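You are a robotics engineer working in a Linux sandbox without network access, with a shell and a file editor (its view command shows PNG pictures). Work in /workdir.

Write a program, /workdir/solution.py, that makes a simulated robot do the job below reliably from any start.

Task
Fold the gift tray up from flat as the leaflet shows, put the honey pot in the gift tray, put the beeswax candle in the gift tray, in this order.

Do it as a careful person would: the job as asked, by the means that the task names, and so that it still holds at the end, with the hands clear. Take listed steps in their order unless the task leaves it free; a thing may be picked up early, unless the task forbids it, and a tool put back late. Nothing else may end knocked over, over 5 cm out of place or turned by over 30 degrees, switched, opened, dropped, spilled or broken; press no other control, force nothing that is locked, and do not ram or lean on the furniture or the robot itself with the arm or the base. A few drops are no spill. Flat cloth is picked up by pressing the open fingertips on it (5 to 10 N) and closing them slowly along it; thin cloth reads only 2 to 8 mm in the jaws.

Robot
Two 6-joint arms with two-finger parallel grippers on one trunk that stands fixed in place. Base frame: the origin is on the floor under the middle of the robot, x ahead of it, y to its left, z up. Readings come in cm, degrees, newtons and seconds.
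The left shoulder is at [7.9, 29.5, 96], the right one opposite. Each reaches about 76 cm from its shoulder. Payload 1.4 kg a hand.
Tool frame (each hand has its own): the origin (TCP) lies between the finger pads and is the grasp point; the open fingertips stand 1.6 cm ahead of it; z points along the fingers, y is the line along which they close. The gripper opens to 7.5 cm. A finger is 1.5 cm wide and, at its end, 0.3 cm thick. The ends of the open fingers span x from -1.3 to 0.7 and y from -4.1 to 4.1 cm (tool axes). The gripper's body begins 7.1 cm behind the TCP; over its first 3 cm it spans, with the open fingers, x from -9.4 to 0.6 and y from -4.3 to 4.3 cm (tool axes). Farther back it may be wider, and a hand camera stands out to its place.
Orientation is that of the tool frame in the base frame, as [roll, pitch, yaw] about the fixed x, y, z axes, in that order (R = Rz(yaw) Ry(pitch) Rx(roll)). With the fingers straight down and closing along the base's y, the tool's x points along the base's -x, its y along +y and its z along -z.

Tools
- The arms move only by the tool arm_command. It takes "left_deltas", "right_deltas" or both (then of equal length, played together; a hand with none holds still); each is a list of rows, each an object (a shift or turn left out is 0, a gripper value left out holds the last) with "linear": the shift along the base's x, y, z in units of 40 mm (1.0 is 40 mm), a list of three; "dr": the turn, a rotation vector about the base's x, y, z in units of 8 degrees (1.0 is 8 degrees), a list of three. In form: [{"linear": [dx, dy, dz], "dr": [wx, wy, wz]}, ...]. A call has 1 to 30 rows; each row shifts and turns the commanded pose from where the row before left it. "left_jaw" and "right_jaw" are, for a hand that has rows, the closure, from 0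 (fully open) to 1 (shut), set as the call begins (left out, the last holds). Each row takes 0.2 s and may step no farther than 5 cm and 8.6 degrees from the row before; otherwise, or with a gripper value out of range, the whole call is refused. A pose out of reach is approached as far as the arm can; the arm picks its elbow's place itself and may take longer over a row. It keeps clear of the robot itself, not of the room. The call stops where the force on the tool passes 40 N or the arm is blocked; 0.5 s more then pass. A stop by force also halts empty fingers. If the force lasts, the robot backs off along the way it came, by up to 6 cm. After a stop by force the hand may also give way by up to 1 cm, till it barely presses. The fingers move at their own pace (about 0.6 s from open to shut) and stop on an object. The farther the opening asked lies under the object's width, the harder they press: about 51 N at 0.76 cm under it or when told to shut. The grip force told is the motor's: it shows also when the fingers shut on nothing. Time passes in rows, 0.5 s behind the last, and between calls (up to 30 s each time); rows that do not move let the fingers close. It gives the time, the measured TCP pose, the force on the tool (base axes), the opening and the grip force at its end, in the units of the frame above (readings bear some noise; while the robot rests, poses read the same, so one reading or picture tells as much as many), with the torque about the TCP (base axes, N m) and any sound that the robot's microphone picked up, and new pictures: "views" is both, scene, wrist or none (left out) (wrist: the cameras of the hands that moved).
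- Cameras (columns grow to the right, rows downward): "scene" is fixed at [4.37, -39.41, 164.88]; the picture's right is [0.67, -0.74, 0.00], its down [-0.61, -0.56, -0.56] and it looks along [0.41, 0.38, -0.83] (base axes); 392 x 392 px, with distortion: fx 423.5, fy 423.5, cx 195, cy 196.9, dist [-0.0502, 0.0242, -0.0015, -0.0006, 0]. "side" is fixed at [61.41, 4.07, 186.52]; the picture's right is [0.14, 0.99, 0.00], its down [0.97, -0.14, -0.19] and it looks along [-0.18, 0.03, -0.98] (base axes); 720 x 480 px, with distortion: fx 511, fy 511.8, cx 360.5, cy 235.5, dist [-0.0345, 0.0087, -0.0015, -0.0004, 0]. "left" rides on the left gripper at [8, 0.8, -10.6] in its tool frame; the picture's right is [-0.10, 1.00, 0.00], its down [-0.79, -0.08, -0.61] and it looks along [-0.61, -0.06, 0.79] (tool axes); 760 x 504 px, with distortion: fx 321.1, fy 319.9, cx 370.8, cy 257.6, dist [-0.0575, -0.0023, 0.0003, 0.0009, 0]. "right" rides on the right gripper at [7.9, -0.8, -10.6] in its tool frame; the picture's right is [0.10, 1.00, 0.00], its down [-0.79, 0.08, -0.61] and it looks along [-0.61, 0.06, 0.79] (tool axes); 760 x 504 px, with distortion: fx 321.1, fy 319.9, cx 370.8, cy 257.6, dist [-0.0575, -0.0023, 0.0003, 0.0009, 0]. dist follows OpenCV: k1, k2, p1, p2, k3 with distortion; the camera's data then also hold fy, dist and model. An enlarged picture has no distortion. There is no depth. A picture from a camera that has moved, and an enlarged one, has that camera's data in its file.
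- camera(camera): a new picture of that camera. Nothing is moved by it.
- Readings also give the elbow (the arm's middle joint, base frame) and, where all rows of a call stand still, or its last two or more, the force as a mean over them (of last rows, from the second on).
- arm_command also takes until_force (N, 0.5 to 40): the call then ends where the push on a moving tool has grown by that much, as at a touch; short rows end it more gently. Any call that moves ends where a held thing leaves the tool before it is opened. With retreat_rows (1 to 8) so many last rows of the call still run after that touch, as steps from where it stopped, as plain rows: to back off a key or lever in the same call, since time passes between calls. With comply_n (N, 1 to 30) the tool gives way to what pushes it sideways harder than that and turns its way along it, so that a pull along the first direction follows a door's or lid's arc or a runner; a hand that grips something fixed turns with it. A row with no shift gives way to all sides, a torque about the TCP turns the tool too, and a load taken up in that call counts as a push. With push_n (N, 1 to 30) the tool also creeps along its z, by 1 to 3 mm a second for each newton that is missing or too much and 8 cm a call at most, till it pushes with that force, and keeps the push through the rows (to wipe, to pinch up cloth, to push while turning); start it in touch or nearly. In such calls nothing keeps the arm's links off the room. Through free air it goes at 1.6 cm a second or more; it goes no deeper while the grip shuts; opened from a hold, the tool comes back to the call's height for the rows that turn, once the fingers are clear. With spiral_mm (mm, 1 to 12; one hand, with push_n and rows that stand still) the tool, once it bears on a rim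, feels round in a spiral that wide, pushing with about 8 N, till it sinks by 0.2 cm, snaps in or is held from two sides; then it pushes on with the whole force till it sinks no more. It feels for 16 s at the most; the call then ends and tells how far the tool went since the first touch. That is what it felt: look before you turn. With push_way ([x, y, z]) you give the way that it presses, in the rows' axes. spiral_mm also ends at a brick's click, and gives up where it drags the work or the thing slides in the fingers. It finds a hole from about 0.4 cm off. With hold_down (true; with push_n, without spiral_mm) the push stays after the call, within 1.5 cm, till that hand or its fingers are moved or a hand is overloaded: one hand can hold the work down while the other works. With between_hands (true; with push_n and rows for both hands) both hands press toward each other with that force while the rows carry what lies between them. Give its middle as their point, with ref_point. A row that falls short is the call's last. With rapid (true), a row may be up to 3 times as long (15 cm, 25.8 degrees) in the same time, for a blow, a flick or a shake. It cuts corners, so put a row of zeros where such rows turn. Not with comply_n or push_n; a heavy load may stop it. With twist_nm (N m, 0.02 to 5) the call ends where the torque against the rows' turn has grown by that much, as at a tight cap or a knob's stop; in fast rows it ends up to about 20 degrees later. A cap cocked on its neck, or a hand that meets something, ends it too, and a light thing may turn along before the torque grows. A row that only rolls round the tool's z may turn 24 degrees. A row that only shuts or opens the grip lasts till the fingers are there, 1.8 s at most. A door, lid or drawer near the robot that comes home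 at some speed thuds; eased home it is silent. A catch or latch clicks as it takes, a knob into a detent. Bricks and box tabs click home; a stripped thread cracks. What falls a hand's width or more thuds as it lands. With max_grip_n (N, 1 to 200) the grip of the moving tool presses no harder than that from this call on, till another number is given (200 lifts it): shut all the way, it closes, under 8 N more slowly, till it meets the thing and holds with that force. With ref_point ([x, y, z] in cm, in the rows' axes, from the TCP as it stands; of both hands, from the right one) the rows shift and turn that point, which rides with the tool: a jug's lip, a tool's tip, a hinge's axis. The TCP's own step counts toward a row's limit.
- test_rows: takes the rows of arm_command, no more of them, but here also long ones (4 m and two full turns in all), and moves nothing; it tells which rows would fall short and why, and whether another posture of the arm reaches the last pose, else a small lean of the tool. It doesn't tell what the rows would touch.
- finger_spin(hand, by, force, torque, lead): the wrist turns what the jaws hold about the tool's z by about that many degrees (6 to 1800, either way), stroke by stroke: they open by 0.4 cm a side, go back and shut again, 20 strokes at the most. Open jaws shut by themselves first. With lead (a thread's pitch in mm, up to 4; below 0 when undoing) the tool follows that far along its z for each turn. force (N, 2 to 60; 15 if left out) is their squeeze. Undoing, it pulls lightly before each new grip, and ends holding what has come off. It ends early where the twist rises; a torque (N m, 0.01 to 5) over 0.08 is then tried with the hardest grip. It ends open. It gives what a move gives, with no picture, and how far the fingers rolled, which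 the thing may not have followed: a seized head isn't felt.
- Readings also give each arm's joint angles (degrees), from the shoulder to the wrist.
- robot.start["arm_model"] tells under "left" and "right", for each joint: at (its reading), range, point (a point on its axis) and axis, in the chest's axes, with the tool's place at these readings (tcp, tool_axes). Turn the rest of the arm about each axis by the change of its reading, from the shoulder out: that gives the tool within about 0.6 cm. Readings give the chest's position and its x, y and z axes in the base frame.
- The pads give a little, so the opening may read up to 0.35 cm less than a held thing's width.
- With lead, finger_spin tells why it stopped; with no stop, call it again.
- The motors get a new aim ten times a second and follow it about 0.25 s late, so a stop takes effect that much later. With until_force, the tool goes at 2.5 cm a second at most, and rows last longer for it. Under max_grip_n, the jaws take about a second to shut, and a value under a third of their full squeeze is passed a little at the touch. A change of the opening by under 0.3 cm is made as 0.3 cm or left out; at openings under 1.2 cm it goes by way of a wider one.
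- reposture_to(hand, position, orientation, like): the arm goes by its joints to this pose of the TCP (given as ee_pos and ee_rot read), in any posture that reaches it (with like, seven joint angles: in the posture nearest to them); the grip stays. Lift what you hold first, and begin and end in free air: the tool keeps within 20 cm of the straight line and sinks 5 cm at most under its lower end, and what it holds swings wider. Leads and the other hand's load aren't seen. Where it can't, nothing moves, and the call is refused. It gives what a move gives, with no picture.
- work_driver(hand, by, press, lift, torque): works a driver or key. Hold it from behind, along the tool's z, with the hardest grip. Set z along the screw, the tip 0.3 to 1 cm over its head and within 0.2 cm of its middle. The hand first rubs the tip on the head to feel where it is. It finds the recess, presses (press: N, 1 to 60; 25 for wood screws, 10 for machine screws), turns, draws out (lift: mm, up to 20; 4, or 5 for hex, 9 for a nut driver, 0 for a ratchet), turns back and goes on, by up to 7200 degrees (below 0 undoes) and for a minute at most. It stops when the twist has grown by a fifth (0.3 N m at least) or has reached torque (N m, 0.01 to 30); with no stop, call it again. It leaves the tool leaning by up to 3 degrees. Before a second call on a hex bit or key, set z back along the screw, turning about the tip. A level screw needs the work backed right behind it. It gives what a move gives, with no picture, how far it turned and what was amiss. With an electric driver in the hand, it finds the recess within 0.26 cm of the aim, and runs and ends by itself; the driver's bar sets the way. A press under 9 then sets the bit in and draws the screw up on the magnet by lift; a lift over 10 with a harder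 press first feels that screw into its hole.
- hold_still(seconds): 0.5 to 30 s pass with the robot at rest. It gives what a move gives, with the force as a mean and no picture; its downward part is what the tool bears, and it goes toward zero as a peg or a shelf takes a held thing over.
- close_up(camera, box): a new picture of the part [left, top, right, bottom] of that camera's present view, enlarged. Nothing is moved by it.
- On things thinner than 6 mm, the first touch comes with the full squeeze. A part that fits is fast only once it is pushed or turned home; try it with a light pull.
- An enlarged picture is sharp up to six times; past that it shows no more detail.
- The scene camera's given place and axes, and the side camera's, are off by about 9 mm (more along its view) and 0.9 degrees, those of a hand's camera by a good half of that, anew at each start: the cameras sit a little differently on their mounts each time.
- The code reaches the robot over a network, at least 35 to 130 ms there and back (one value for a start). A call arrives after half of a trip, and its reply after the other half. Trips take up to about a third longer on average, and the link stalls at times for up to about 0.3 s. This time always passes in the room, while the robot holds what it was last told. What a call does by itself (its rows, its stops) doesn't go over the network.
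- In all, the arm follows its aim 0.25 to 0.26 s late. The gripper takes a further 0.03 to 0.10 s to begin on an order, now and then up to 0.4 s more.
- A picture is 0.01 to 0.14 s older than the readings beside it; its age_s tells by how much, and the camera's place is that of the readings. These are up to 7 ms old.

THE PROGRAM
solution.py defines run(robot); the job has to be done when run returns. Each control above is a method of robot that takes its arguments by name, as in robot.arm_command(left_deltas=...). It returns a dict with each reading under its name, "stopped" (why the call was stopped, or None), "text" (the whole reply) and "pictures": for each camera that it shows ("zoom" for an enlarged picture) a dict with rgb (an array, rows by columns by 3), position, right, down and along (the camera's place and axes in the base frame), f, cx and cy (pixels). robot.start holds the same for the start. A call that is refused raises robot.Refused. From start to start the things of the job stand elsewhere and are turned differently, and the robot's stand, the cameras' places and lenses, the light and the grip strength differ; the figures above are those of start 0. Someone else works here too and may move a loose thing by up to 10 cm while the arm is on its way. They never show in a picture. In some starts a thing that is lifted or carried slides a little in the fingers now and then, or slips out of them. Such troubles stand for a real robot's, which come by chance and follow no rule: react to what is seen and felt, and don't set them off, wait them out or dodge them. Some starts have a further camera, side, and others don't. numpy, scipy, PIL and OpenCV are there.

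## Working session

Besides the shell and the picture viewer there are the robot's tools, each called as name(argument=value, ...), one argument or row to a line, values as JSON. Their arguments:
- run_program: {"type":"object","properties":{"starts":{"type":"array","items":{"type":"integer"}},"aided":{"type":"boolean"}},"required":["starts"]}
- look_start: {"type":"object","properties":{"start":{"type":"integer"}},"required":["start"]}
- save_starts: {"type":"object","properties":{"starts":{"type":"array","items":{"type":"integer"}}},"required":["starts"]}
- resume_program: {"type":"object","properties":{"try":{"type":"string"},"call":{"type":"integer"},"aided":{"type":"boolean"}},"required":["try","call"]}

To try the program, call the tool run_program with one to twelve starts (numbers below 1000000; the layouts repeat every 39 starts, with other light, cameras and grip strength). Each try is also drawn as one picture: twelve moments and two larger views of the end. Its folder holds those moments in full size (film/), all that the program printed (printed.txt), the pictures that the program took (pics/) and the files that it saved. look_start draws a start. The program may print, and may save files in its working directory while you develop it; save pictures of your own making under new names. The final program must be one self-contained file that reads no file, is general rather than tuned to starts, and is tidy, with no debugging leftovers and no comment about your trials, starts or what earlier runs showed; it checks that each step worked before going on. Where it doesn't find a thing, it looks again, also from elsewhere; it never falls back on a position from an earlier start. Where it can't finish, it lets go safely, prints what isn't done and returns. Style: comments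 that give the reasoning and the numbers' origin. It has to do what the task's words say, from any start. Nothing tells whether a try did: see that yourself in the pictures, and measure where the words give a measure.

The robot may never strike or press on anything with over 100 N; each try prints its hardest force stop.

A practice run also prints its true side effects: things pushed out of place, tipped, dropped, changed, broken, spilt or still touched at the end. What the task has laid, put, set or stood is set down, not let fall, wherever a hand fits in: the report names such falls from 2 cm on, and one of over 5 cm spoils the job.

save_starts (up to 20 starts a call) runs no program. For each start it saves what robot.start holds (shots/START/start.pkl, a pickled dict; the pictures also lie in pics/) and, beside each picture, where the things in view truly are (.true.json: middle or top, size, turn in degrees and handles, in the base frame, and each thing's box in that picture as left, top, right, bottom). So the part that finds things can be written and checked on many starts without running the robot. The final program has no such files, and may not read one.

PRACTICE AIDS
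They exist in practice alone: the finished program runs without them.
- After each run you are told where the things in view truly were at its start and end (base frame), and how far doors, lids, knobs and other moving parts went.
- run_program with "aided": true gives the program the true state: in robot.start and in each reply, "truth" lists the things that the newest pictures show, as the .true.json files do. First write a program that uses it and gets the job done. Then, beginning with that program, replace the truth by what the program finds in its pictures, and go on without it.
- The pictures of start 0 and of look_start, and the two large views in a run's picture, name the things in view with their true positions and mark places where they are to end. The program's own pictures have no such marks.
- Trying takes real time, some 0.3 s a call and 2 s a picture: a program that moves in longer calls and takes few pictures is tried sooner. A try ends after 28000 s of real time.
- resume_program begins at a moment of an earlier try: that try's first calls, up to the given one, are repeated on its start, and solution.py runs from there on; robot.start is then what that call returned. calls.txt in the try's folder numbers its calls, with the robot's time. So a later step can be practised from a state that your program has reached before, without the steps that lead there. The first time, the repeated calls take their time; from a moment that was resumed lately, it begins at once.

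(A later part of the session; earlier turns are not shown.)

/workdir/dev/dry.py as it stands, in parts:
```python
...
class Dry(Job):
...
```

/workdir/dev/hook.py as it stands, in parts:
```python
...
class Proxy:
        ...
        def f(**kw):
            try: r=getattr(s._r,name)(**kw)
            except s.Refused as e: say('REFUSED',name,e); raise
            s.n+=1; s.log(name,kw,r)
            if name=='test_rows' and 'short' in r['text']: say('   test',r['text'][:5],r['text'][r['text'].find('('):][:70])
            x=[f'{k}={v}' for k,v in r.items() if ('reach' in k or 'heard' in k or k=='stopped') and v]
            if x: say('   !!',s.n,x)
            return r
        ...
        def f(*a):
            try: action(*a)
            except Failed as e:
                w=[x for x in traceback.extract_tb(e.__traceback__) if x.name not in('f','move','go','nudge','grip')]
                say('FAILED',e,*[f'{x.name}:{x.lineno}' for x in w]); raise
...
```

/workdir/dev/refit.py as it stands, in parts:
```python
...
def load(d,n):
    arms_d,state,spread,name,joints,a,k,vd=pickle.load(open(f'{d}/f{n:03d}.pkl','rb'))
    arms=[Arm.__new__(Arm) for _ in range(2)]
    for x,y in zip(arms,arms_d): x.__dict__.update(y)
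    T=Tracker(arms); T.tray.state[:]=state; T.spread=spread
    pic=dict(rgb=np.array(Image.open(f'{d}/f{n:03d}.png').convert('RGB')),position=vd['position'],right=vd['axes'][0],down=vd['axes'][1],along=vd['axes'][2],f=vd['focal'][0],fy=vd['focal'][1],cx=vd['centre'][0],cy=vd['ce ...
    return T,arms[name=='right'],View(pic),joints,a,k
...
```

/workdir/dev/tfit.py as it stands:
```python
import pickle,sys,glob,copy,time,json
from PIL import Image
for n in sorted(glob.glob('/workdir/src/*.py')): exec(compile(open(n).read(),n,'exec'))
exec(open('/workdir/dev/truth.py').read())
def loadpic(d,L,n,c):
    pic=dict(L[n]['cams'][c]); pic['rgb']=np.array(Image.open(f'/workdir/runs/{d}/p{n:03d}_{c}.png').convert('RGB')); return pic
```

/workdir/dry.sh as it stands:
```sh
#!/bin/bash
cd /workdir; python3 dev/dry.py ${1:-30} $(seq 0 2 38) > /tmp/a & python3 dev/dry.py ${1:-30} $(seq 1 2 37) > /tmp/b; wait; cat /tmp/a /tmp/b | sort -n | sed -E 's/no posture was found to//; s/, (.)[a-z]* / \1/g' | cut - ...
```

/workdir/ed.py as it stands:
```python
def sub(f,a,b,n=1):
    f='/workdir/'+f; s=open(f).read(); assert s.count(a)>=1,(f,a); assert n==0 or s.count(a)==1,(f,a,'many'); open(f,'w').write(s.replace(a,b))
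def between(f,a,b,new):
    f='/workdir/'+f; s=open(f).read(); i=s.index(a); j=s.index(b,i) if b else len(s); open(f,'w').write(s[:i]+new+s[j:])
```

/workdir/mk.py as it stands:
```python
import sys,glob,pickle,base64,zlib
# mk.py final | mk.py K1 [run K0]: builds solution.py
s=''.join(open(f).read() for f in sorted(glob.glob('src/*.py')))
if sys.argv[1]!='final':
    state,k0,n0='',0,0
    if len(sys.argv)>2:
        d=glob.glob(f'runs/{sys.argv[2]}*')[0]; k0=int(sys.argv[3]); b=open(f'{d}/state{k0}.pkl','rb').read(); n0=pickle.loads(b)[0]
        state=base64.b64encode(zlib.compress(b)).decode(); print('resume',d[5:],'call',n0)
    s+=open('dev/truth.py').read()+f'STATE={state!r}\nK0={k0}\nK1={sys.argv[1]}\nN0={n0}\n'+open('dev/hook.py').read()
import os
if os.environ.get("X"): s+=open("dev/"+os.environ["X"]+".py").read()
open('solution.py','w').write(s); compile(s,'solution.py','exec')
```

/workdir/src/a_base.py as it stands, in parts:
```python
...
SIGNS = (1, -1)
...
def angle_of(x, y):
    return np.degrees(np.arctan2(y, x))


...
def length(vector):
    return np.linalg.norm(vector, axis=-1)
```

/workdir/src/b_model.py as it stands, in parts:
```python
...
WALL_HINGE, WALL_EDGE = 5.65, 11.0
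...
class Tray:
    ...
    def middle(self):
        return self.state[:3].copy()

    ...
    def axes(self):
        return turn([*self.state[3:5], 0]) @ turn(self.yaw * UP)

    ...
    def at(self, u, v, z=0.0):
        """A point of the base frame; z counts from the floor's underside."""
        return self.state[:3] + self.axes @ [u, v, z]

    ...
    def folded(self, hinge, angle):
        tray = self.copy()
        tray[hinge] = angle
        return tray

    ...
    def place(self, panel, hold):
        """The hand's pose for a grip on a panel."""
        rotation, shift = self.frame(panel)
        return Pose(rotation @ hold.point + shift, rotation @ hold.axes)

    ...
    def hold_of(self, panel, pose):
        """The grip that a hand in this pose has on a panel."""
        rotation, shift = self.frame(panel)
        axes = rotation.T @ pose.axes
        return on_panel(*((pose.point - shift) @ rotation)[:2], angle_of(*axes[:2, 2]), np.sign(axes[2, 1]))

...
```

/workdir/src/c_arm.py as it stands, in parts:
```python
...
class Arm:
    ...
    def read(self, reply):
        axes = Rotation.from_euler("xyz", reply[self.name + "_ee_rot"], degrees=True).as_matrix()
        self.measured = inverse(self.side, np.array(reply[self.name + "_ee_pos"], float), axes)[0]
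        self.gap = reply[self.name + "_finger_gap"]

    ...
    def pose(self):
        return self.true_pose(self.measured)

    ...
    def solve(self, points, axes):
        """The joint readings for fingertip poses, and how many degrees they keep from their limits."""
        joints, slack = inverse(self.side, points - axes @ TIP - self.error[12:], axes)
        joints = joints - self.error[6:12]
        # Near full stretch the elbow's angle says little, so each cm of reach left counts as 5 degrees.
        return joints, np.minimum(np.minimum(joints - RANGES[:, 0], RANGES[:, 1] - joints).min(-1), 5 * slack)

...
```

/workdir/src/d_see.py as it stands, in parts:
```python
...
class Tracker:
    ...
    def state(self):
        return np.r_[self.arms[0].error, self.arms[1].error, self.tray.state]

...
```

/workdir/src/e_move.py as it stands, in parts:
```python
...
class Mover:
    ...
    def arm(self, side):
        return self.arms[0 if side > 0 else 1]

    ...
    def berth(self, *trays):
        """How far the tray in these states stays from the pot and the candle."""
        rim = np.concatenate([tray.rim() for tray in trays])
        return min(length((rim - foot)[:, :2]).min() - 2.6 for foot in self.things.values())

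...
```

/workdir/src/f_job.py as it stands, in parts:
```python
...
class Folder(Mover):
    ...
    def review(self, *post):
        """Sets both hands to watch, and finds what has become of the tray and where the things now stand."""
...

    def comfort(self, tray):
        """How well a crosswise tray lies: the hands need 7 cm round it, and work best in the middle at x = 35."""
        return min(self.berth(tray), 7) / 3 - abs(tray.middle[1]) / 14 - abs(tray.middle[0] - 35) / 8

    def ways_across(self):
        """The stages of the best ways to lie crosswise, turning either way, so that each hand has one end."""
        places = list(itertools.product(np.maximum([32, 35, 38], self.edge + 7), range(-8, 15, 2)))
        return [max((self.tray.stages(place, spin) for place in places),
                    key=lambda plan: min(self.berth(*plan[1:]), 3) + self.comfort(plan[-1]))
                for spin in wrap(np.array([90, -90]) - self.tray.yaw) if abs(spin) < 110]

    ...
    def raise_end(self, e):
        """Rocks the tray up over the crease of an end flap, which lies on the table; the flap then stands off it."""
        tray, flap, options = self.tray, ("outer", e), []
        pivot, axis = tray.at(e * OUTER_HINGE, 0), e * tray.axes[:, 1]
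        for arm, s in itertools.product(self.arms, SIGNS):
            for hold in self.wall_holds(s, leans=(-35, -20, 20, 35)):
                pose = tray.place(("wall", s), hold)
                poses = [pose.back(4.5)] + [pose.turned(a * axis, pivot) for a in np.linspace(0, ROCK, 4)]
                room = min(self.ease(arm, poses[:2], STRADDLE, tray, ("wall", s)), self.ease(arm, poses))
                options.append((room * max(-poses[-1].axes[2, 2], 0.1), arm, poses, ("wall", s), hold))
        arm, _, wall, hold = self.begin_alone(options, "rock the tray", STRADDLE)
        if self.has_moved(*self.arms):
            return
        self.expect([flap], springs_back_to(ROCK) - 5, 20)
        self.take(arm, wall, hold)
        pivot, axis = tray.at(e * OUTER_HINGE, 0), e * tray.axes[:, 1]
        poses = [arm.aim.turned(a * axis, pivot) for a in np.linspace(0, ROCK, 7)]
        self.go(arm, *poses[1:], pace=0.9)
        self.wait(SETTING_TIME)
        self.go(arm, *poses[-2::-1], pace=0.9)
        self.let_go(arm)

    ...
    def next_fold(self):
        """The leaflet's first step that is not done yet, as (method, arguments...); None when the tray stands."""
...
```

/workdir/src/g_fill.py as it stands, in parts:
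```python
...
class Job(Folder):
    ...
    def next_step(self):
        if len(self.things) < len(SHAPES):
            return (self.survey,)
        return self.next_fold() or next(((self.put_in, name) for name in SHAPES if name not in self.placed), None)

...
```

```bash
cd /workdir && python3 dev/dry.py 60 0 | cut -c1-220; python3 dev/dry.py 60 23 | cut -c1-220; python3 -c "
import numpy as np
np.set_printoptions(precision=1,suppress=True,linewidth=200)
print(np.load('layouts.npy')[:,:9])"
```

```text
    slide the blank 240 2.5 [] l [48.  12.5 74.3] cam180 tilt0 way0 r [36.66 -4.18 74.65] cam-131 tilt28 way0
    slide the blank 144 2.9 [] l [44.   12.21 74.37] cam180 tilt14 way-90 r [37.79 -4.29 74.37] cam-135 tilt14 way135
    seesaw the blank 240 4.7 [('wall', 1), 2.6] l [42.95 12.19 80.3 ] cam-174 tilt27 way-55 r [ 37.67 -16.42 103.64] cam167 tilt32 way86
    tip the blank up 180 3.4 [] r [34.49 -4.17 80.3 ] cam174 tilt27 way55 l [ 37.67  24.45 103.64] cam-165 tilt22 way-63
    turn the tray 34 5.4 [('wall', 1)] l [27.3  15.16 80.06] cam-97 tilt31 way-30 r [ 37.67 -16.42 103.64] cam167 tilt32 way86
    push a wall over 1056 2.8 [] r [33.15 11.38 76.72] cam141 tilt35 way90 l [39.19 18.76 74.65] cam-176 tilt28 way-45
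    push a wall over 908 2.6 [] r [38.63 11.04 76.48] cam141 tilt35 way90 l [33.5  18.71 74.37] cam180 tilt14 way-90
    fold an ear 592 2.4 [] l [32.22 19.35 76.72] cam122 tilt2 way-0 r [34.    2.76 74.44] cam180 tilt28 way90
    fold an ear 444 2.1 [] l [39.78 19.35 76.72] cam-123 tilt29 way61 r [38.    2.76 74.44] cam180 tilt28 way90
0 e29 (36,14) FAILED no posture was found to fold an ear | slide 2.5, slide 2.9, seesaw 4.7, tip 3.4, turn 5.4, push 2.8, push 2.6, fold 2.4, fold 2.1 | 254s cpu 5s
    slide the blank 480 3.7 [] l [25.47 13.91 74.48] cam135 tilt14 way135 r [ 35.5  -13.91  74.48] cam-135 tilt14 way-135
    slide the blank 192 3.4 [] l [24.68  9.22 74.48] cam136 tilt14 way90 r [41.77 -8.22 74.48] cam-179 tilt14 way135
    seesaw the blank 240 3.9 [('wall', 1), 0.6] l [35.47  8.14 80.3 ] cam-175 tilt27 way-56 r [ 30.04 -20.39 103.64] cam167 tilt32 way86
    tip the blank up 180 3.5 [] r [30.88 -8.18 80.44] cam179 tilt22 way89 l [ 30.04  20.48 103.64] cam-166 tilt26 way-74
    turn the tray 20 4.0 [('wall', 1)] l [28.65 10.65 79.66] cam-150 tilt40 way-97 r [ 30.04 -20.39 103.64] cam167 tilt32 way86
    turn the tray 22 5.6 [('wall', 1)] l [26.51  8.25 79.66] cam75 tilt40 way-52 r [ 32.04 -17.42 103.64] cam168 tilt35 way90
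    push a wall over 1128 2.8 [] r [32.15  3.38 76.72] cam141 tilt35 way90 l [38.19 10.76 74.65] cam-176 tilt28 way-45
    push a wall over 1122 2.7 [] r [38.    3.25 76.62] cam180 tilt35 way90 l [32.5  10.34 74.65] cam90 tilt28 way-90
    fold an ear 764 2.4 [] l [31.22 11.35 76.72] cam122 tilt14 way115 r [33.19 -5.31 74.44] cam135 tilt28 way45
    fold an ear 573 2.1 [] l [38.78 11.35 76.72] cam-123 tilt29 way61 r [37.   -5.24 74.44] cam180 tilt28 way90
    fold an ear 324 2.8 [] r [31.22  0.65 76.72] cam-122 tilt14 way-115 l [36.31 17.26 74.65] cam176 tilt28 way-135
    fold an ear 486 2.5 [] r [38.78  0.65 76.72] cam123 tilt29 way-61 l [37.   17.24 74.44] cam180 tilt28 way-90
    rock the tray 96 2.0 [('wall', 1)] l [29.27 13.32 83.04] cam91 tilt45 way-87 r [ 34.03 -14.44 103.64] cam168 tilt35 way90
    rock the tray 96 0.3 [('wall', -1)] r [40.73 -0.05 85.76] cam-98 tilt85 way92 l [ 34.03  26.44 103.64] cam-165 tilt19 way-50
    roll an end 201 0.8 [] l [35.  13.9 74.8] cam-180 tilt0 way0 r [33.19  2.24 74.65] cam176 tilt28 way45
    roll an end 204 0.7 [] r [35.  -1.9 74.8] cam180 tilt0 way0 l [33.19  9.76 74.65] cam-176 tilt28 way-45
    put the honey pot in the tray 572 2.8 [] l [35.   9.6 76.6] cam100 tilt0 way0 r [ 34.03 -14.44 103.64] cam168 tilt35 way90
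    put the beeswax candle in the tray 572 1.9 [] r [35.03  2.54 75.02] cam-100 tilt12 way80 l [ 34.03  26.44 103.64] cam-165 tilt19 way-50
23 e16 (35,6) ok | slide 3.7, slide 3.4, seesaw 3.9, tip 3.5, turn 4.0, turn 5.6, push 2.8, push 2.7, fold 2.4, fold 2.1, fold 2.8, fold 2.5, rock 2.0, rock 0.3, roll 0.8, roll 0.7, put 2.8, put 1.9 | 568s cpu 9s
[[  0.   29.   22.4   8.2  42.   20.9  48.1  19.4 -13.5]
 [  1.   22.   23.4   2.8  72.   22.1  29.   22.5 -34.3]
 [  2.   13.5  20.4   6.9  75.   31.9  44.2  27.6 -25.5]
 [  3.   22.2  17.5  -2.   68.   23.9  36.5  22.  -27.4]
 [  4.   22.8  21.    6.3  67.   25.4  33.7  21.9 -26.6]
 [  5.   19.2  13.   11.4 113.   20.5  35.5  20.6 -23.2]
 [  6.   32.2  14.9   6.5  60.   26.8  44.1  28.5 -13.1]
 [  7.   22.8  20.4  14.  100.   28.   44.1  22.2 -20.2]
 [  8.   28.2  17.1   0.6  37.   23.6  38.1  22.4 -24.9]
 [  9.   23.5  14.8   8.9  55.   26.6  38.   22.8 -30.1]
 [ 10.   28.2  18.6   0.9 171.   26.5  30.6  20.6 -35. ]
 [ 11.   27.2  23.4   7.3 100.   22.1  35.4  25.9 -29.1]
 [ 12.   27.2  11.5   0.2  99.   21.4  30.6  28.5 -29.2]
 [ 13.   28.5  15.   12.1  35.   26.2  48.1  20.2 -15.1]
 [ 14.   21.   23.5  13.4 127.   24.   48.3  22.2 -19.3]
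 [ 15.   28.8  16.6  12.5  82.   26.6  45.2  25.  -17.8]
 [ 16.   17.8  21.5   3.5  82.   26.   39.5  23.9 -22.6]
 [ 17.   27.8  18.4   8.3 131.   25.1  38.   20.5 -18.4]
 [ 18.   33.2  12.5  -5.5 101.   21.1  23.1  21.6 -38.1]
 [ 19.   17.2  18.1  -4.9  42.   24.   34.   27.5 -33.6]
 [ 20.   22.   24.4   8.5  86.   23.1  33.7  26.  -22.7]
 [ 21.   23.2  18.6   1.5 112.   25.   39.1  22.9 -27.7]
 [ 22.   23.8  13.    7.5 111.   20.1  33.1  21.5 -28.9]
 [ 23.   16.5  17.4  12.4  97.   26.8  40.4  28.5 -23.7]
 [ 24.   33.5  17.7   7.3 117.   25.5  31.5  22.1 -30.4]
 [ 25.   17.2  20.6   3.3  58.   24.5  35.5  21.5 -29.1]
 [ 26.   19.2  18.2   0.   90.   25.1  38.1  22.6 -25. ]
 [ 27.   23.8  15.8  12.2  60.   20.1  43.5  21.5 -18.2]
 [ 28.   32.5  16.6  13.7  40.   26.5  43.9  21.5 -13.3]
 [ 29.   34.   18.3   7.9 118.   20.6  38.7  25.5 -22.4]
 [ 30.   28.   22.4 -11.3  76.   25.4  24.1  24.1 -37.4]
 [ 31.   33.5  18.2   3.1 124.   23.1  34.2  26.3 -27.8]
 [ 32.   23.5  20.6  11.6 118.   21.6  37.   26.9 -27.2]
 [ 33.   24.8  14.9   9.3  93.   19.9  43.3  22.1 -22.8]
 [ 34.   33.   11.2  13.   74.   21.   37.6  26.3 -21.9]
 [ 35.   28.5  19.1  -7.3 116.   26.6  28.8  25.6 -31.2]
 [ 36.   22.5  22.6 -12.2  93.   26.   26.5  21.2 -36.8]
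 [ 37.   28.2  18.5   0.9  83.   21.5  31.   24.8 -33.7]
 [ 38.   28.   21.   -2.9  36.   21.6  32.8  23.7 -35.2]]Traceback (most recent call last):
  File "/workdir/dev/dry.py", line 47, in <module>
    step[0](*step[1:]); j.review()
    ~~~~~~~^^^^^^^^^^^
  File "/workdir/src/f_job.py", line 465, in fold_ear
    taken = self.pin(works, [(-e * u, v) for u in places for v in (-2, 2)], tray, "fold an ear", EAR_GAP)
  File "/workdir/src/f_job.py", line 406, in pin
    paths, worker, *more = self.choose(options, what)
                           ~~~~~~~~~~~^^^^^^^^^^^^^^^
  File "/workdir/dev/dry.py", line 33, in choose
    r=Job.choose(s,options,what,*a,**k); best=max(o[0] for o in options)
  File "/workdir/src/e_move.py", line 236, in choose
    raise Failed(f"no posture was found to {what}")
Failed: no posture was found to fold an ear
```

```bash
cd /workdir && cat > /tmp/scan.py <<'E'
import sys
sys.argv=['x']+sys.argv[1:]
src=open('/workdir/dev/dry.py').read().split("if __name__")[0]
exec(src)
def scan(k,x,y,yaw=90,things=True):
    j=Dry(k,False)
    if not things: j.things={n:f+[0,30*np.sign(f[1]),0] for n,f in j.things.items()}
    j.tray.state[[0,1,5]]=x,y,yaw
    for s in SIGNS: j.tray['wall',s]=68
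    j.lies_across=lambda:True
    b=j.berth(j.tray)
    try:
        for _ in range(30):
            step=j.next_fold()
            if not step: break
            step[0](*step[1:]); j.review()
        r='ok'
    except Failed as e: r='FAILED'
    print(k,x,y,yaw,'berth %.1f'%b,r,' '.join(l.split()[1] for l in j.log),flush=True)
E
cat > /tmp/s1.py <<'E'
exec(open('/tmp/scan.py').read())
for y in (4,6,8,10,12,14): scan(0,36,y)
for y in (8,10,12,14): scan(0,36,y,things=False)
E
cat > /tmp/s2.py <<'E'
exec(open('/tmp/scan.py').read())
for x in (32,35,38,41):
  for y in (0,4,8): scan(23,x,y,things=False)
E
python3 /tmp/s1.py > /tmp/o1 & python3 /tmp/s2.py > /tmp/o2; wait; cat /tmp/o1 /tmp/o2
```

```text
0 36 4 90 berth 3.9 ok 2.2 2.7 2.4 1.9 2.8 1.8 2.0 0.2 0.8 0.7
0 36 6 90 berth 4.6 ok 2.7 2.7 2.4 1.9 2.8 2.5 2.0 0.2 0.8 0.7
0 36 8 90 berth 4.8 ok 2.7 2.7 2.4 2.0 2.2 2.5 2.0 0.2 0.8 0.7
0 36 10 90 berth 5.5 ok 2.7 2.7 2.4 2.1 1.6 2.1 2.0 0.1 0.8 0.7
0 36 12 90 berth 6.5 ok 2.8 2.6 2.4 2.1 1.1 2.1 2.0 0.9 0.8 0.7
0 36 14 90 berth 7.8 FAILED 2.8 2.5 2.4 2.1
0 36 8 90 berth 29.7 ok 2.7 2.7 2.4 2.1 2.2 2.5 2.0 0.2 0.8 0.7
0 36 10 90 berth 31.7 ok 2.7 2.7 2.4 2.1 1.6 2.1 2.0 0.1 0.8 0.7
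0 36 12 90 berth 33.6 ok 2.8 2.6 2.4 2.1 1.1 2.1 2.0 0.9 0.8 0.7
0 36 14 90 berth 35.6 FAILED 2.8 2.5 2.4 2.1
23 32 0 90 berth 32.0 ok 2.8 2.0 2.4 2.1 2.7 2.5 2.1 2.1 0.7 0.7
23 32 4 90 berth 35.9 ok 2.8 2.7 2.4 2.1 2.7 2.3 2.1 1.4 0.7 0.7
23 32 8 90 berth 39.8 ok 2.8 2.7 2.4 2.1 2.4 2.1 2.1 0.3 0.7 0.7
23 35 0 90 berth 31.5 ok 2.7 2.7 2.4 2.1 2.8 2.5 1.9 2.0 0.8 0.7
23 35 4 90 berth 35.4 ok 2.7 2.7 2.4 2.1 2.8 2.5 2.1 0.8 0.8 0.7
23 35 8 90 berth 39.4 ok 2.8 2.7 2.4 2.1 2.6 2.2 2.0 0.3 0.8 0.7
23 38 0 90 berth 31.2 ok 2.2 2.5 2.4 2.1 2.8 2.5 1.4 2.0 0.8 0.7
23 38 4 90 berth 35.1 ok 2.2 2.5 2.4 2.1 2.8 2.5 2.0 0.3 0.8 0.7
23 38 8 90 berth 39.1 ok 2.2 2.6 2.4 2.1 2.5 2.5 2.0 0.1 0.8 0.7
23 41 0 90 berth 31.1 ok 3.2 1.7 2.4 2.1 2.5 2.5 0.7 1.4 0.8 0.7
23 41 4 90 berth 35.1 ok 3.2 1.7 2.4 2.1 2.5 2.5 2.0 0.3 0.8 0.7
23 41 8 90 berth 39.1 ok 3.2 1.7 2.4 2.1 2.4 2.1 2.0 0.2 0.8 0.7
```

```bash
cd /workdir && ./sum.sh 050 0; grep -n "things\|edge" runs/050_start0*/out.txt | tail -5 | cut -c1-300; cat dev/hook.py; cat dev/load.py
```

```text
## 050_start0
0@0 survey  (51.1,8.5) y42.1
1@14 slide  (45.3,4.2) y23.4
2@28 slide  (37.1,4.1) y2.5
3@46 first_wall   W63/1 | W64/1
4@68 second_wall -1  W62/63 | W63/64
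5@95 turn_across  (35.2,14.0) y-89.1 W58/62 | W60/63
6@108 turn_across  (35.2,-0.1) y-90.4 W58/60 | W60/62
7@121 set_wall 1  W83/60 E-10/-10/0/-1 | W85/62 E-8/-8/1/0
8@144 set_wall -1  W83/86 E-10/-10/-7/-12 | W85/86 E-8/-8/-10/-10
9@167 fold_ear 1 1 **no posture was found to fold an ear fold_ear:1474 pin:1415 choose:1818 choose:986**  E-10/-10/-8/-12 | E-8/-8/-10/-10
10@176 fold_ear 1 1 **no posture was found to fold an ear fold_ear:1474 pin:1415 choose:1818 choose:986**  E-10/-10/-7/-12 | E-8/-8/-10/-10
11@185 fold_ear 1 1 **no posture was found to fold an ear fold_ear:1474 pin:1415 choose:1818 choose:986**  E-9/-10/-8/-12 | E-8/-8/-10/-10
12@194 fold_ear 1 1 **no posture was found to fold an ear fold_ear:1474 pin:1415 choose:1818 choose:986**  E-10/-10/-8/-12 | E-8/-8/-10/-10
13@203 fold_ear 1 1 **no posture was found to fold an ear fold_ear:1474 pin:1415 choose:1818 choose:986**  E-10/-10/-8/-12 | E-8/-8/-10/-10
14@212 fold_ear 1 1 **no posture was found to fold an ear fold_ear:1474 pin:1415 choose:1818 choose:986**  E-10/-10/-8/-12 | E-8/-8/-10/-10
 <run_path>.Failed: fold_ear did not succeed
272:<<< (35.2,0.1,0.0) y-90.7 W83/86 E-10/-10/-7/-12 O-1/1/1/-1/2/2 | T (35.4,-0.2,0.0) y-91.0 W85/86 E-8/-8/-10/-10 edge 27.7
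283:<<< (35.2,0.1,0.0) y-90.7 W83/86 E-9/-10/-8/-12 O-1/1/1/-1/1/1 | T (35.4,-0.2,0.0) y-91.0 W85/86 E-8/-8/-10/-10 edge 27.7
294:<<< (35.2,0.1,0.0) y-90.7 W83/86 E-10/-10/-8/-12 O-1/1/1/-1/2/1 | T (35.4,-0.2,0.0) y-91.0 W85/86 E-8/-8/-10/-10 edge 27.7
305:<<< (35.2,0.1,0.0) y-90.7 W83/86 E-10/-10/-8/-12 O-1/1/1/-1/2/1 | T (35.4,-0.2,0.0) y-91.0 W85/86 E-8/-8/-10/-10 edge 27.7
316:<<< (35.2,0.1,0.0) y-90.7 W83/86 E-10/-10/-8/-12 O-1/1/1/-1/2/1 | T (35.4,-0.2,0.0) y-91.0 W85/86 E-8/-8/-10/-10 edge 27.7

# ======== development hook
import pickle,time,traceback,base64,zlib
from PIL import Image
OUT=open('out.txt','w'); LOG=[]
def say(*a): print(*a,file=OUT,flush=True)
class Proxy:
    def __init__(s,robot): s._r=robot; s.start=robot.start; s.Refused=robot.Refused; s.n=N0; s.truth=robot.start.get('truth'); s.clock=robot.start.get('clock',0); s.log('start',{},robot.start)
    def log(s,name,kw,r):
        d={k:v for k,v in r.items() if k!='pictures'}
        d['cams']={c:{a:b for a,b in p.items() if a!='rgb'} for c,p in r.get('pictures',{}).items()}
        for c,p in r.get('pictures',{}).items(): Image.fromarray(p['rgb']).save(f'p{s.n:03d}_{c}.png',compress_level=1)
        d['call']=name; d['kw']=kw; d['n']=s.n; s.last=r
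        if r.get('pictures') and 'truth' in r: s.truth=r['truth']
        s.clock=r.get('clock',s.clock); LOG.append(d)
        with open('log.pkl','ab') as f: pickle.dump(d,f)
    def __getattr__(s,name):
        def f(**kw):
            try: r=getattr(s._r,name)(**kw)
            except s.Refused as e: say('REFUSED',name,e); raise
            s.n+=1; s.log(name,kw,r)
            if name=='test_rows' and 'short' in r['text']: say('   test',r['text'][:5],r['text'][r['text'].find('('):][:70])
            x=[f'{k}={v}' for k,v in r.items() if ('reach' in k or 'heard' in k or k=='stopped') and v]
            if x: say('   !!',s.n,x)
            return r
        return f
def st(t):
    f=lambda k:'/'.join('%d'%round(t[h]) if t[h]==t[h] else '?' for h in HINGES if h[0] in k)
    s=t.state; return (f'({s[0]:.1f},{s[1]:.1f},{s[2]-74:.1f}) l{np.round(s[3])+0:.0f},{np.round(s[4])+0:.0f} y{s[5]:.1f} W{f("wall")} E{f("ear")} O{f(("outer","top","inner"))}').replace(' E0/0/0/0','').replace(' O0/0/0/0/0/0','').replace(' l0,0','').replace(' W0/0','')
def install(job):
    P=job.robot; fit0=Tracker.fit; move0=Mover.move; choose0=Mover.choose
    def fit(self,arm,view,joints,*a,**k):
        pre=pickle.dumps(([x.__dict__ for x in self.arms],self.tray.state,self.spread,arm.name,joints,a,k,{x:y for x,y in view.__dict__.items() if np.size(y)<20}))
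        ok=fit0(self,arm,view,joints,*a,**k); fit.n+=1
        open(f'f{fit.n:03d}.pkl','wb').write(pre); Image.fromarray(view.rgb).save(f'f{fit.n:03d}.png',compress_level=1)
        Image.fromarray(draw(view,self.tray)).save(f'o{fit.n:03d}.jpg',quality=85)
        T=st(true_tray(P.truth,self.tray)) if P.truth else ''
        say(f'{P.n} fit{fit.n}',arm.name[0],'ok' if ok else 'BAD','%d/%d m%.0f'%(self.quality[1],self.quality[0],self.quality[2]),st(self.tray),*(['| T',T] if T!=fit.T else [])); fit.T=T
        return ok
    fit.n=0; fit.T=''; Tracker.fit=fit
    def move(self,paths,*a,**k):
        try: return move0(self,paths,*a,**k)
        finally:
            who=traceback.extract_stack(limit=6); who=[w for w in who[:-1] if w.name not in('go','grip','travel','pinch','nudge')][-1]
            for arm in {**paths,**(k.get('gaps') or {})}:
                e=inverse(arm.side,*arm.sent)[0]-arm.measured
                say(f'{P.n} t{P.clock:.0f} {who.name}:{who.lineno}',arm.name[0],','.join('%.1f'%x for x in arm.aim.point-[0,0,74]),'off',','.join('%.1f'%x for x in arm.pose.point-arm.aim.point),'%.0f°'%length(turn_vector(arm.pose.axes@arm.aim.axes.T)),'gap',arm.gap,*(['%.0fN'%P.last[arm.name+'_finger_force']] if arm.gap>0.5 and P.last.get(arm.name+'_finger_force',0)>1 else []),*(['F',np.round(arm.force)] if arm.force.any() else []))
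                with open('lag.pkl','ab') as f: pickle.dump((arm.name,arm.planned,arm.way,e,arm.force,k.get('pace',1),k.get('rest',0),who.name,who.lineno),f)
    Mover.move=move
    def choose(self,options,what,*a,**k):
        options=list(options); r=choose0(self,options,what,*a,**k); sc=[o[0] for o in options if o[1] is r[0]]
        say('   choose',what,len(options),'best %.1f took %.1f'%(max(o[0] for o in options),sc[0]),[x for x in r[1:] if isinstance(x,(tuple,int,float))],*[f'{arm.name[0]} cam{angle_of(*p[-1].axes[:2,0]):.0f} tilt{np.degrees(np.arccos(-p[-1].axes[2,2])):.0f} way{angle_of(*p[-1].axes[:2,2]):.0f}' for arm,p in r[0].items()]); return r
    Mover.choose=choose
    notice0=Mover.notice
    def notice(self,*a,**k):
        t=time.time(); r=notice0(self,*a,**k); T={t['name']:t.get('centre') for t in P.truth or []}
        say('   notice',*[f"{n[0]}{'' if n in r else '?'} {f[:2]} T{T.get(n)}" for n,f in self.things.items()],'%.1fs'%(time.time()-t)); return r
    Mover.notice=notice
    def peek(self,arm):
        self.robot.camera(camera=self.other(arm).name)
        ends=[self.tray.local(arm.pose.point+k*arm.gap/2*arm.pose.axes[:,1]) for k in (1,-1)]
        say('   peek',P.n,'tips',*['%.1f,%.1f,%.1f'%tuple(x) for x in sorted(ends,key=lambda x:abs(x[0]))],st(true_tray(P.truth,self.tray)).replace('nan','?') if P.truth else '')
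    Mover.peek=peek
def checkpoint(job,k):
    d={a:b for a,b in job.__dict__.items() if a!='robot'}
    open(f'state{k}.pkl','wb').write(pickle.dumps((job.robot.n,flat(d)))); say(f'=== step {k} call {job.robot.n} t{job.robot.clock:.0f}')
def flat(d):
    T=d['tracker']; r={k:v for k,v in d.items() if k not in('arms','tracker','tray')}
    return dict(rest=r,arms=[a.__dict__ for a in d['arms']],tray=T.tray.state,spread=T.spread)
def run(robot):
    P=Proxy(robot)
    if STATE:
        s=pickle.loads(zlib.decompress(base64.b64decode(STATE)))[1]; job=Job.__new__(Job); job.robot=P; job.__dict__.update(presses={1:0,-1:0},clicked=set(),placed={},variety=1.0,dice=np.random.default_rng(0),outcomes=[{}]); job.arms=[Arm.__new__(Arm) for _ in range(2)]
        for a,d in zip(job.arms,s['arms']): a.__dict__.update(d)
        job.tracker=Tracker(job.arms); job.tray=job.tracker.tray; job.tray.state[:]=s['tray']; job.tracker.spread=s['spread']; job.__dict__.update(s['rest']); job.placed=job.placed or {}
    else: job=Job(P)
    install(job)
    attempt0=Job.attempt; count=[K0]
    class Done(Exception): pass
    def attempt(self,action,*args):
        rev=action.__name__=='review'
        if not rev:
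            checkpoint(job,count[0])
            if count[0]>=K1: raise Done
            count[0]+=1; tag=[x for x in args if isinstance(x,(int,str))]; say('>>>',action.__name__,tag)
        def f(*a):
            try: action(*a)
            except Failed as e:
                w=[x for x in traceback.extract_tb(e.__traceback__) if x.name not in('f','move','go','nudge','grip')]
                say('FAILED',e,*[f'{x.name}:{x.lineno}' for x in w]); raise
        f.__name__=action.__name__
        r=attempt0(self,f,*args)
        if rev and r or job.edge is None: say('<<<',st(job.tray),'| T',st(true_tray(P.truth,job.tray)) if P.truth else '','edge %.1f'%(job.edge or 0))
        return r
    Job.attempt=attempt
    try: job.work(); checkpoint(job,count[0]); print('finished after',count[0],'steps'); say('FINISHED')
    except Done: print('reached step',count[0])
    except Exception as e:
        say(traceback.format_exc()); print('GAVE UP in step',count[0]-1,e)
# exec this: job_at(run,k) gives a Dry job in the state of a checkpoint
import sys; _a=sys.argv; __n=__name__; __name__='x'; exec(open('/workdir/dev/dry.py').read()); __name__=__n
h=open('/workdir/dev/hook.py').read(); exec(h[h.index('def st(t)'):h.index('def install')])
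np.set_printoptions(precision=1,suppress=True,linewidth=200)
def job_at(run,k):
    d=glob.glob(f'/workdir/runs/{run}*')[0]; s=pickle.load(open(f'{d}/state{k}.pkl','rb'))[1]; j=Dry(3,True)
    for a,x in zip(j.arms,s['arms']): a.__dict__.update(x)
    j.tray.state[:]=s['tray']; j.tracker.spread=s['spread']; j.__dict__.update(s['rest']); print(st(j.tray)); return j
```

```bash
cd /workdir && cat > /tmp/e.py <<'E'
exec(open('/workdir/ed.py').read())
between('src/f_job.py','    def comfort(self, tray):','    def ways_across(self):','''    def comfort(self, tray):
        """How well a crosswise tray lies: the hands need 10 cm round its ears, and reach best at x = 35, y = 0."""
        ears = np.array([tray.at(12 * e, WALL_HINGE * s) for e in SIGNS for s in SIGNS])
        room = min(length(ears - foot).min() for foot in self.things.values())
        return min(room, 10) / 2 - (tray.middle[1] / 8) ** 2 - abs(tray.middle[0] - 35) / 8

''')
sub('src/f_job.py','range(-8, 15, 2)))','range(-8, 11, 2)))')
sub('src/f_job.py','leans=(-35, -20, 20, 35)','leans=(-35, -20, -8, 8, 20, 35)')
E
cat ed.py; python3 /tmp/e.py; sed -n '/def comfort/,/def lies_across/p' src/f_job.py; ./dry.sh 60
```

```text
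def sub(f,a,b,n=1):
    f='/workdir/'+f; s=open(f).read(); assert s.count(a)>=1,(f,a); assert n==0 or s.count(a)==1,(f,a,'many'); open(f,'w').write(s.replace(a,b))
def between(f,a,b,new):
    f='/workdir/'+f; s=open(f).read(); i=s.index(a); j=s.index(b,i) if b else len(s); open(f,'w').write(s[:i]+new+s[j:])
    def comfort(self, tray):
        """How well a crosswise tray lies: the hands need 10 cm round its ears, and reach best at x = 35, y = 0."""
        ears = np.array([tray.at(12 * e, WALL_HINGE * s) for e in SIGNS for s in SIGNS])
        room = min(length(ears - foot).min() for foot in self.things.values())
        return min(room, 10) / 2 - (tray.middle[1] / 8) ** 2 - abs(tray.middle[0] - 35) / 8

    def ways_across(self):
        """The stages of the best ways to lie crosswise, turning either way, so that each hand has one end."""
        places = list(itertools.product(np.maximum([32, 35, 38], self.edge + 7), range(-8, 11, 2)))
        return [max((self.tray.stages(place, spin) for place in places),
                    key=lambda plan: min(self.berth(*plan[1:]), 3) + self.comfort(plan[-1]))
                for spin in wrap(np.array([90, -90]) - self.tray.yaw) if abs(spin) < 110]

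    def lies_across(self):
0 e29 (36,6) ok | slide 2.5 s2.9 s4.7 t3.4 t4.6 t6.2 p2.7 p2.7 f2.4 f1.9 f2.8 f2.5 r2.0 r1.6 r0.8 r0.7 p2.8 p1.9 | 561s cpu 8s
1 e22 (35,0) ok | slide 3.2 s3.2 s4.7 t3.5 t4.8 t6.4 p2.8 p2.7 f2.4 f2.1 f2.8 f2.5 r2.0 r2.0 r0.8 r0.7 p2.8 p1.9 | 561s cpu 8s
2 e14 (35,0) ok | slide 3.7 s3.4 s0.4 t2.5 t4.8 t6.4 p2.8 p2.2 f2.4 f1.9 f2.8 f2.5 r1.9 r2.0 r0.8 r0.7 p2.8 p1.9 | 560s cpu 9s
3 e22 (35,0) ok | slide 3.6 s3.2 s4.7 t3.5 t4.8 t6.4 p2.8 p2.7 f2.4 f2.1 f2.8 f2.5 r2.0 r2.0 r0.8 r0.7 p2.8 p1.9 | 559s cpu 8s
4 e23 (35,0) ok | slide 3.5 s3.2 s4.7 t3.5 t4.8 t6.4 p2.8 p2.7 f2.4 f2.1 f2.8 f2.5 r2.0 r2.0 r0.8 r0.7 p2.8 p1.9 | 560s cpu 8s
5 e19 (31,0) FAILED the right hand cannot reach | slide 3.6 s3.4 s4.7 t2.2 | 89s cpu 2s
6 e32 (39,0) ok | slide 3.1 s3.0 s4.7 t3.5 t4.6 t6.2 p2.2 p2.7 f2.4 f2.1 f2.8 f2.5 r1.6 r1.7 r0.8 r0.7 p2.4 p1.9 | 565s cpu 8s
7 e23 (35,4) ok | slide 3.8 s2.8 s4.7 t3.5 t4.7 t6.3 p2.8 p2.7 f2.4 f1.9 f2.8 f2.5 r2.0 r1.6 r0.8 r0.7 p2.8 p1.9 | 562s cpu 8s
8 e28 (35,0) ok | slide 2.8 s4.7 t3.5 t6.1 p2.8 p2.7 f2.4 f2.1 f2.8 f2.5 r2.0 r2.0 r0.8 r0.7 p2.8 p1.9 | 531s cpu 7s
9 e24 (35,0) ok | slide 3.3 s3.1 s4.7 t3.5 t4.8 t6.4 p2.8 p2.7 f2.4 f2.1 f2.8 f2.5 r2.0 r2.0 r0.8 r0.7 p2.8 p1.9 | 562s cpu 8s
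10 e28 (35,0) ok | slide 3.1 s4.7 t3.5 t6.1 p2.8 p1.4 f2.1 f2.3 f2.5 f2.5 r2.0 r2.0 r0.8 r0.7 p2.7 p1.9 | 531s cpu 7s
11 e27 (35,0) ok | slide 3.3 s2.8 s4.7 t3.5 t6.2 p2.8 p2.3 f2.1 f2.3 f2.5 f2.5 r2.0 r2.0 r0.8 r0.7 p2.8 p1.9 | 548s cpu 8s
12 e27 (35,0) ok | slide 3.7 s3.1 s4.7 t3.5 t6.3 p2.8 p2.7 f2.4 f2.1 f2.8 f2.5 r2.1 r2.0 r0.8 r0.7 p2.8 p1.9 | 547s cpu 8s
13 e28 (36,4) ok | slide 2.1 s4.7 t3.4 t5.5 t6.3 p2.7 p1.9 f2.1 f2.3 f2.1 f2.3 r1.6 r2.0 r0.8 r0.7 p2.6 p1.9 | 550s cpu 7s
14 e21 (32,2) ok | slide 3.2 s3.4 s4.7 t3.4 t4.7 t6.3 p2.7 p2.6 f2.4 f1.9 f2.8 f2.5 r2.0 r1.9 r0.7 r0.7 p2.8 p1.9 | 558s cpu 8s
15 e29 (36,4) ok | slide 2.9 s2.8 s4.7 t3.5 t6.1 p2.8 p1.9 f2.1 f2.3 f2.5 f2.5 r1.6 r2.0 r0.8 r0.7 p2.6 p1.9 | 547s cpu 8s
16 e18 (35,4) ok | slide 3.6 s3.4 s4.1 t3.4 t4.7 t6.3 p2.8 p2.7 f2.4 f2.1 f2.8 f2.5 r2.0 r1.6 r0.8 r0.7 p2.8 p1.9 | 565s cpu 8s
17 e28 (35,0) ok | slide 3.4 s3.0 s4.7 t3.4 t6.3 p2.8 p2.7 f2.4 f2.0 f2.8 f2.4 r2.0 r2.0 r0.8 r0.7 p2.8 p1.9 | 545s cpu 8s
18 e33 (40,0) ok | slide 3.0 s2.9 s4.7 t3.5 t4.6 t6.2 p3.2 p2.7 f2.4 f2.1 f2.6 f2.5 r1.6 r2.0 r0.8 r0.7 p2.7 p1.9 | 572s cpu 8s
19 e17 (35,0) ok | slide 3.3 s4.1 t3.5 t4.8 t6.4 p2.8 p2.7 f2.4 f2.1 f2.8 f2.5 r2.1 r2.0 r0.8 r0.7 p2.8 p1.9 | 548s cpu 8s
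20 e22 (35,0) ok | slide 3.1 s3.0 s4.7 t3.5 t4.8 t6.4 p2.8 p2.7 f2.4 f2.1 f2.8 f2.5 r2.0 r2.0 r0.8 r0.7 p2.8 p1.9 | 564s cpu 8s
21 e23 (35,0) ok | slide 3.6 s3.2 s4.7 t3.5 t4.8 t6.4 p2.8 p2.7 f2.4 f2.1 f2.8 f2.5 r2.0 r2.0 r0.8 r0.7 p2.8 p1.9 | 560s cpu 8s
22 e24 (35,0) ok | slide 3.7 s3.0 s4.7 t3.5 t5.8 p2.8 p2.3 f2.1 f2.3 f2.5 f2.5 r2.0 r2.1 r0.8 r0.7 p2.8 p1.9 | 544s cpu 8s
23 e16 (35,0) ok | slide 3.7 s3.4 s3.9 t3.5 t4.8 t6.4 p2.8 p2.7 f2.4 f1.9 f2.8 f2.5 r1.9 r2.0 r0.8 r0.7 p2.8 p1.9 | 565s cpu 8s
24 e34 (40,0) ok | slide 3.3 s3.1 s4.7 t3.4 t4.6 t6.2 p3.2 p2.7 f2.4 f2.1 f2.6 f2.5 r1.6 r1.6 r0.8 r0.7 p2.4 p1.9 | 566s cpu 8s
25 e17 (35,0) ok | slide 3.4 s3.4 s4.5 t3.4 t4.8 t6.4 p2.7 p2.7 f2.4 f2.1 f2.8 f2.5 r1.9 r2.0 r0.8 r0.7 p2.8 p1.9 | 562s cpu 8s
26 e19 (35,2) ok | slide 3.7 s3.4 s4.7 t3.4 t4.8 t6.4 p2.7 p2.7 f2.4 f2.1 f2.8 f2.5 r2.0 r1.8 r0.8 r0.7 p2.8 p1.9 | 566s cpu 8s
27 e24 (35,4) ok | slide 3.6 s2.9 s4.7 t3.1 t4.7 t6.3 p2.8 p2.7 f2.4 f1.9 f2.8 f2.5 r2.0 r1.6 r0.8 r0.7 p2.8 p1.9 | 559s cpu 8s
28 e32 (40,4) ok | slide 2.5 s2.9 s4.7 t3.4 t5.3 t6.2 p2.7 p1.7 f2.1 f2.3 f2.3 f2.4 r1.6 r2.0 r0.8 r0.7 p2.4 p1.9 | 572s cpu 8s
29 e34 (41,0) ok | slide 3.2 s3.0 s4.7 t3.4 t4.6 t6.2 p3.2 p2.6 f2.4 f2.1 f2.6 f2.5 r1.6 r1.6 r0.8 r0.7 p2.7 p1.9 | 563s cpu 8s
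30 e28 (35,0) ok | slide 3.3 s3.0 s4.7 t3.5 t6.3 p2.8 p2.7 f2.4 f2.1 f2.8 f2.5 r2.0 r2.0 r0.8 r0.7 p2.7 p1.9 | 551s cpu 8s
31 e34 (40,0) ok | slide 2.8 s3.1 s4.7 t3.5 t4.6 t6.2 p3.2 p2.7 f2.4 f2.1 f2.6 f2.5 r1.6 r1.6 r0.8 r0.7 p2.7 p1.9 | 567s cpu 8s
32 e24 (35,0) ok | slide 3.7 s3.1 s4.7 t3.5 t5.3 p2.8 p2.3 f2.1 f2.3 f2.5 f2.5 r2.0 r2.1 r0.8 r0.7 p2.8 p1.9 | 548s cpu 8s
33 e25 (35,2) ok | slide 3.7 s2.8 s4.7 t3.5 t5.9 p2.8 p2.3 f2.1 f2.3 f2.5 f2.5 r1.7 r2.0 r0.8 r0.7 p2.8 p1.9 | 550s cpu 8s
34 e33 (40,0) ok | slide 3.0 s2.8 s4.7 t3.5 t4.6 t6.2 p3.1 p2.7 f2.4 f2.1 f2.7 f2.5 r1.6 r1.6 r0.8 r0.7 p2.8 p1.9 | 572s cpu 8s
35 e28 (36,0) ok | slide 3.2 s3.2 s4.7 t3.5 t4.8 t6.4 p2.7 p2.7 f2.4 f2.1 f2.8 f2.5 r2.0 r2.1 r0.8 r0.7 p2.7 p1.9 | 566s cpu 8s
36 e22 (35,0) ok | slide 2.9 s3.4 s3.1 s4.7 t3.5 t4.8 t6.4 p2.8 p2.7 f2.4 f2.1 f2.8 f2.5 r2.0 r2.0 r0.8 r0.7 p2.8 p1.9 | 579s cpu 9s
37 e28 (35,0) ok | slide 3.2 s2.6 s4.7 t3.5 t6.1 p2.7 p2.7 f2.4 f2.1 f2.8 f2.5 r2.0 r2.0 r0.8 r0.7 p2.8 p1.9 | 550s cpu 8s
38 e28 (35,0) ok | slide 2.7 s4.7 t3.5 t6.3 p2.8 p2.7 f2.4 f2.1 f2.8 f2.5 r2.0 r2.0 r0.8 r0.7 p2.8 p1.9 | 532s cpu 8s
```

```bash
cd /workdir && python3 dev/dry.py 60 5 2>&1 | cut -c1-220 | grep -v "^    [~^]"
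```

```text
Traceback (most recent call last):
  File "/workdir/dev/dry.py", line 47, in <module>
    step[0](*step[1:]); j.review()
  File "/workdir/src/f_job.py", line 347, in second_wall
    self.stand_up(hand, ("wall", s))
  File "/workdir/src/f_job.py", line 266, in stand_up
    self.crease(hand, wall, self.tray.hold_of(wall, hand.pose), FIRST_BEND)
  File "/workdir/src/f_job.py", line 203, in crease
    self.swing(arm, hinge, hold, bend)
  File "/workdir/src/f_job.py", line 198, in swing
    self.go(arm, *[self.tray.folded(hinge, a).place(hinge, hold) for a in angles], pace=0.9, rest=1)
  File "/workdir/src/e_move.py", line 119, in go
    self.move({arm: list(poses)}, gaps=None if gap is None else {arm: gap}, **options)
  File "/workdir/src/e_move.py", line 94, in move
    raise Failed(f"the {arm.name} hand cannot reach")
Failed: the right hand cannot reach
    slide the blank 320 3.6 [] l [23.22 12.01 74.48] cam135 tilt14 way135 r [ 40.25 -12.01  74.48] cam-135 tilt14 way-135
    slide the blank 256 3.4 [] l [24.49  9.01 74.48] cam135 tilt14 way135 r [41.81 -8.26 74.65] cam-176 tilt28 way135
    seesaw the blank 240 4.7 [('wall', 1), 2.6] l [34.71  8.27 80.44] cam176 tilt22 way-94 r [ 30.22 -20.18 103.64] cam168 tilt35 way90
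    tip the blank up 180 2.2 [] r [31.42 -7.77 79.88] cam164 tilt37 way30 l [ 30.22  20.69 103.64] cam-167 tilt32 way-86
5 e19 (31,0) FAILED the right hand cannot reach | slide 3.6, slide 3.4, seesaw 4.7, tip 2.2 | 89s cpu 2s
```

```bash
cd /workdir && cat > /tmp/s3.py <<'E'
exec(open('/tmp/scan.py').read())
np.set_printoptions(precision=1,suppress=True,linewidth=200)
j=Dry(5,True)
sw=Dry.swing
def swing(s,arm,hinge,hold,angle):
    print('hold',hold.point,angle_of(*hold.axes[:2,2]),'hand',arm.pose.point,arm.solve(arm.pose.point,arm.pose.axes))
    for a in (30,60,90,115):
        p=s.tray.folded(hinge,a).place(hinge,hold); print(a,p.point,*arm.solve(p.point,p.axes))
    sw(s,arm,hinge,hold,angle)
Dry.swing=swing
sc=Dry.scoops
def scoops(s,hand,ss,places):
    r=sc(s,hand,ss,places)
    for a,p in r: print('scoop',hand.name,ss,'%.1f'%a,s.tray.hold_of(('wall',ss),s.tray.folded(('wall',ss),0).place(('wall',ss),s.tray.folded(('wall',ss),80).hold_of(('wall',ss),p[3]))).point,[np.round(hand.solve(q.point,q.axes)[1],0) for q in p])
    return r
Dry.scoops=scoops
try:
  for _ in range(4):
    step=j.next_step(); step[0](*step[1:]); j.review()
except Failed as e: print(e)
E
python3 /tmp/s3.py | tail -22 | sed 's/np.float64//g' | cut -c1-200
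```

```text
30 [34.4  7.9 75.4] [ 11.6  47.6 119.8   0.9  29.4  14.2] 27.433402797568206
60 [34.3  7.  76.3] [ 23.7  36.3 114.5  19.   60.5  21.9] 58.49111227120965
90 [34.3  5.7 76.6] [37.6 42.5 94.6 43.6 88.6 33.1] 44.35750516977847
115 [34.2  4.7 76.4] [ 46.7  61.4  64.6  72.3 106.8  45.1] 15.69944555606439
hold [2.7 8.1 0. ] -89.99999999999999 hand [34.2  4.7 76.4] (array([ 46.7,  61.4,  64.6,  72.3, 106.8,  45.1]), (15.699445556064362))
30 [34.4  7.9 75.4] [ 11.6  47.6 119.8   0.9  29.4  14.2] 27.433402797568206
60 [34.3  7.  76.3] [ 23.7  36.3 114.5  19.   60.5  21.9] 58.49111227120965
90 [34.3  5.7 76.6] [37.6 42.5 94.6 43.6 88.6 33.1] 44.35750516977847
115 [34.2  4.7 76.4] [ 46.7  61.4  64.6  72.3 106.8  45.1] 15.69944555606439
scoop left -1 -6.6 [ 3. -8.  0.] [(-31.0), (-29.0), (-26.0), (-1.0), (-2.0), (1.0), (5.0)]
scoop left -1 -7.1 [-0. -8.  0.] [(-32.0), (-29.0), (-28.0), (3.0), (2.0), (6.0), (10.0)]
scoop left -1 -7.4 [-3. -8.  0.] [(-34.0), (-31.0), (-30.0), (8.0), (7.0), (10.0), (14.0)]
scoop right -1 1.7 [ 3. -8.  0.] [(14.0), (15.0), (15.0), (42.0), (45.0), (31.0), (27.0)]
scoop right -1 1.5 [-0. -8.  0.] [(21.0), (22.0), (23.0), (48.0), (32.0), (38.0), (36.0)]
scoop right -1 1.3 [-3. -8.  0.] [(30.0), (30.0), (30.0), (56.0), (21.0), (46.0), (46.0)]
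    tip the blank up 180 2.2 [] r [31.4 -7.8 79.9] cam164 tilt37 way30 l [ 30.2  20.7 103.6] cam-167 tilt32 way-86
hold [ 3.6 -8.3  0. ] 59.905321094163625 hand [34.4 -6.9 77.3] (array([ 22. ,  38. , 156.8, -73.4,  64.3,  56.9]), (14.57413451394541))
30 [34.3 -7.9 75.5] [ 17.7  51.1 155.9 -88.5  58.3  58.8] -0.45873884498621464
60 [34.4 -6.9 76.4] [ 33.1  21.6 148.1 -32.9  86.7  47.7] 26.933415369409175
90 [34.5 -5.6 76.8] [ 47.4  26.5 122.5   8.8 112.5  48.5] 52.45853063137905
115 [34.5 -4.5 76.6] [ 55.2  45.7  92.7  43.2 127.9  54.8] 44.77783608583544
the right hand cannot reach
```

```bash
cd /workdir && cat > /tmp/e.py <<'E'
exec(open('/workdir/ed.py').read())
sub('src/f_job.py','place(hinge, hold) for a in angles], pace=0.9, rest=1)','place(hinge, hold) for a in angles[1:]], pace=0.9, rest=1)')
E
python3 /tmp/e.py; python3 dev/dry.py 60 5 2 23 | cut -c1-220; python3 mk.py 45
```

```text
5 e19 (35,4) ok | slide 3.6, slide 3.4, seesaw 4.7, tip 2.2, turn 4.7, turn 6.3, push 2.8, push 2.7, fold 2.4, fold 2.1, fold 2.8, fold 2.5, rock 2.0, rock 1.6, roll 0.8, roll 0.7, put 2.8, put 1.9 | 559s cpu 8s
2 e14 (35,0) ok | slide 3.7, slide 3.4, seesaw 0.4, tip 2.5, turn 4.8, turn 6.4, push 2.8, push 2.2, fold 2.4, fold 1.9, fold 2.8, fold 2.5, rock 1.9, rock 2.0, roll 0.8, roll 0.7, put 2.8, put 1.9 | 557s cpu 8s
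23 e16 (35,0) ok | slide 3.7, slide 3.4, seesaw 3.9, tip 3.5, turn 4.8, turn 6.4, push 2.8, push 2.7, fold 2.4, fold 1.9, fold 2.8, fold 2.5, rock 1.9, rock 2.0, roll 0.8, roll 0.7, put 2.8, put 1.9 | 562s cpu 8s
```

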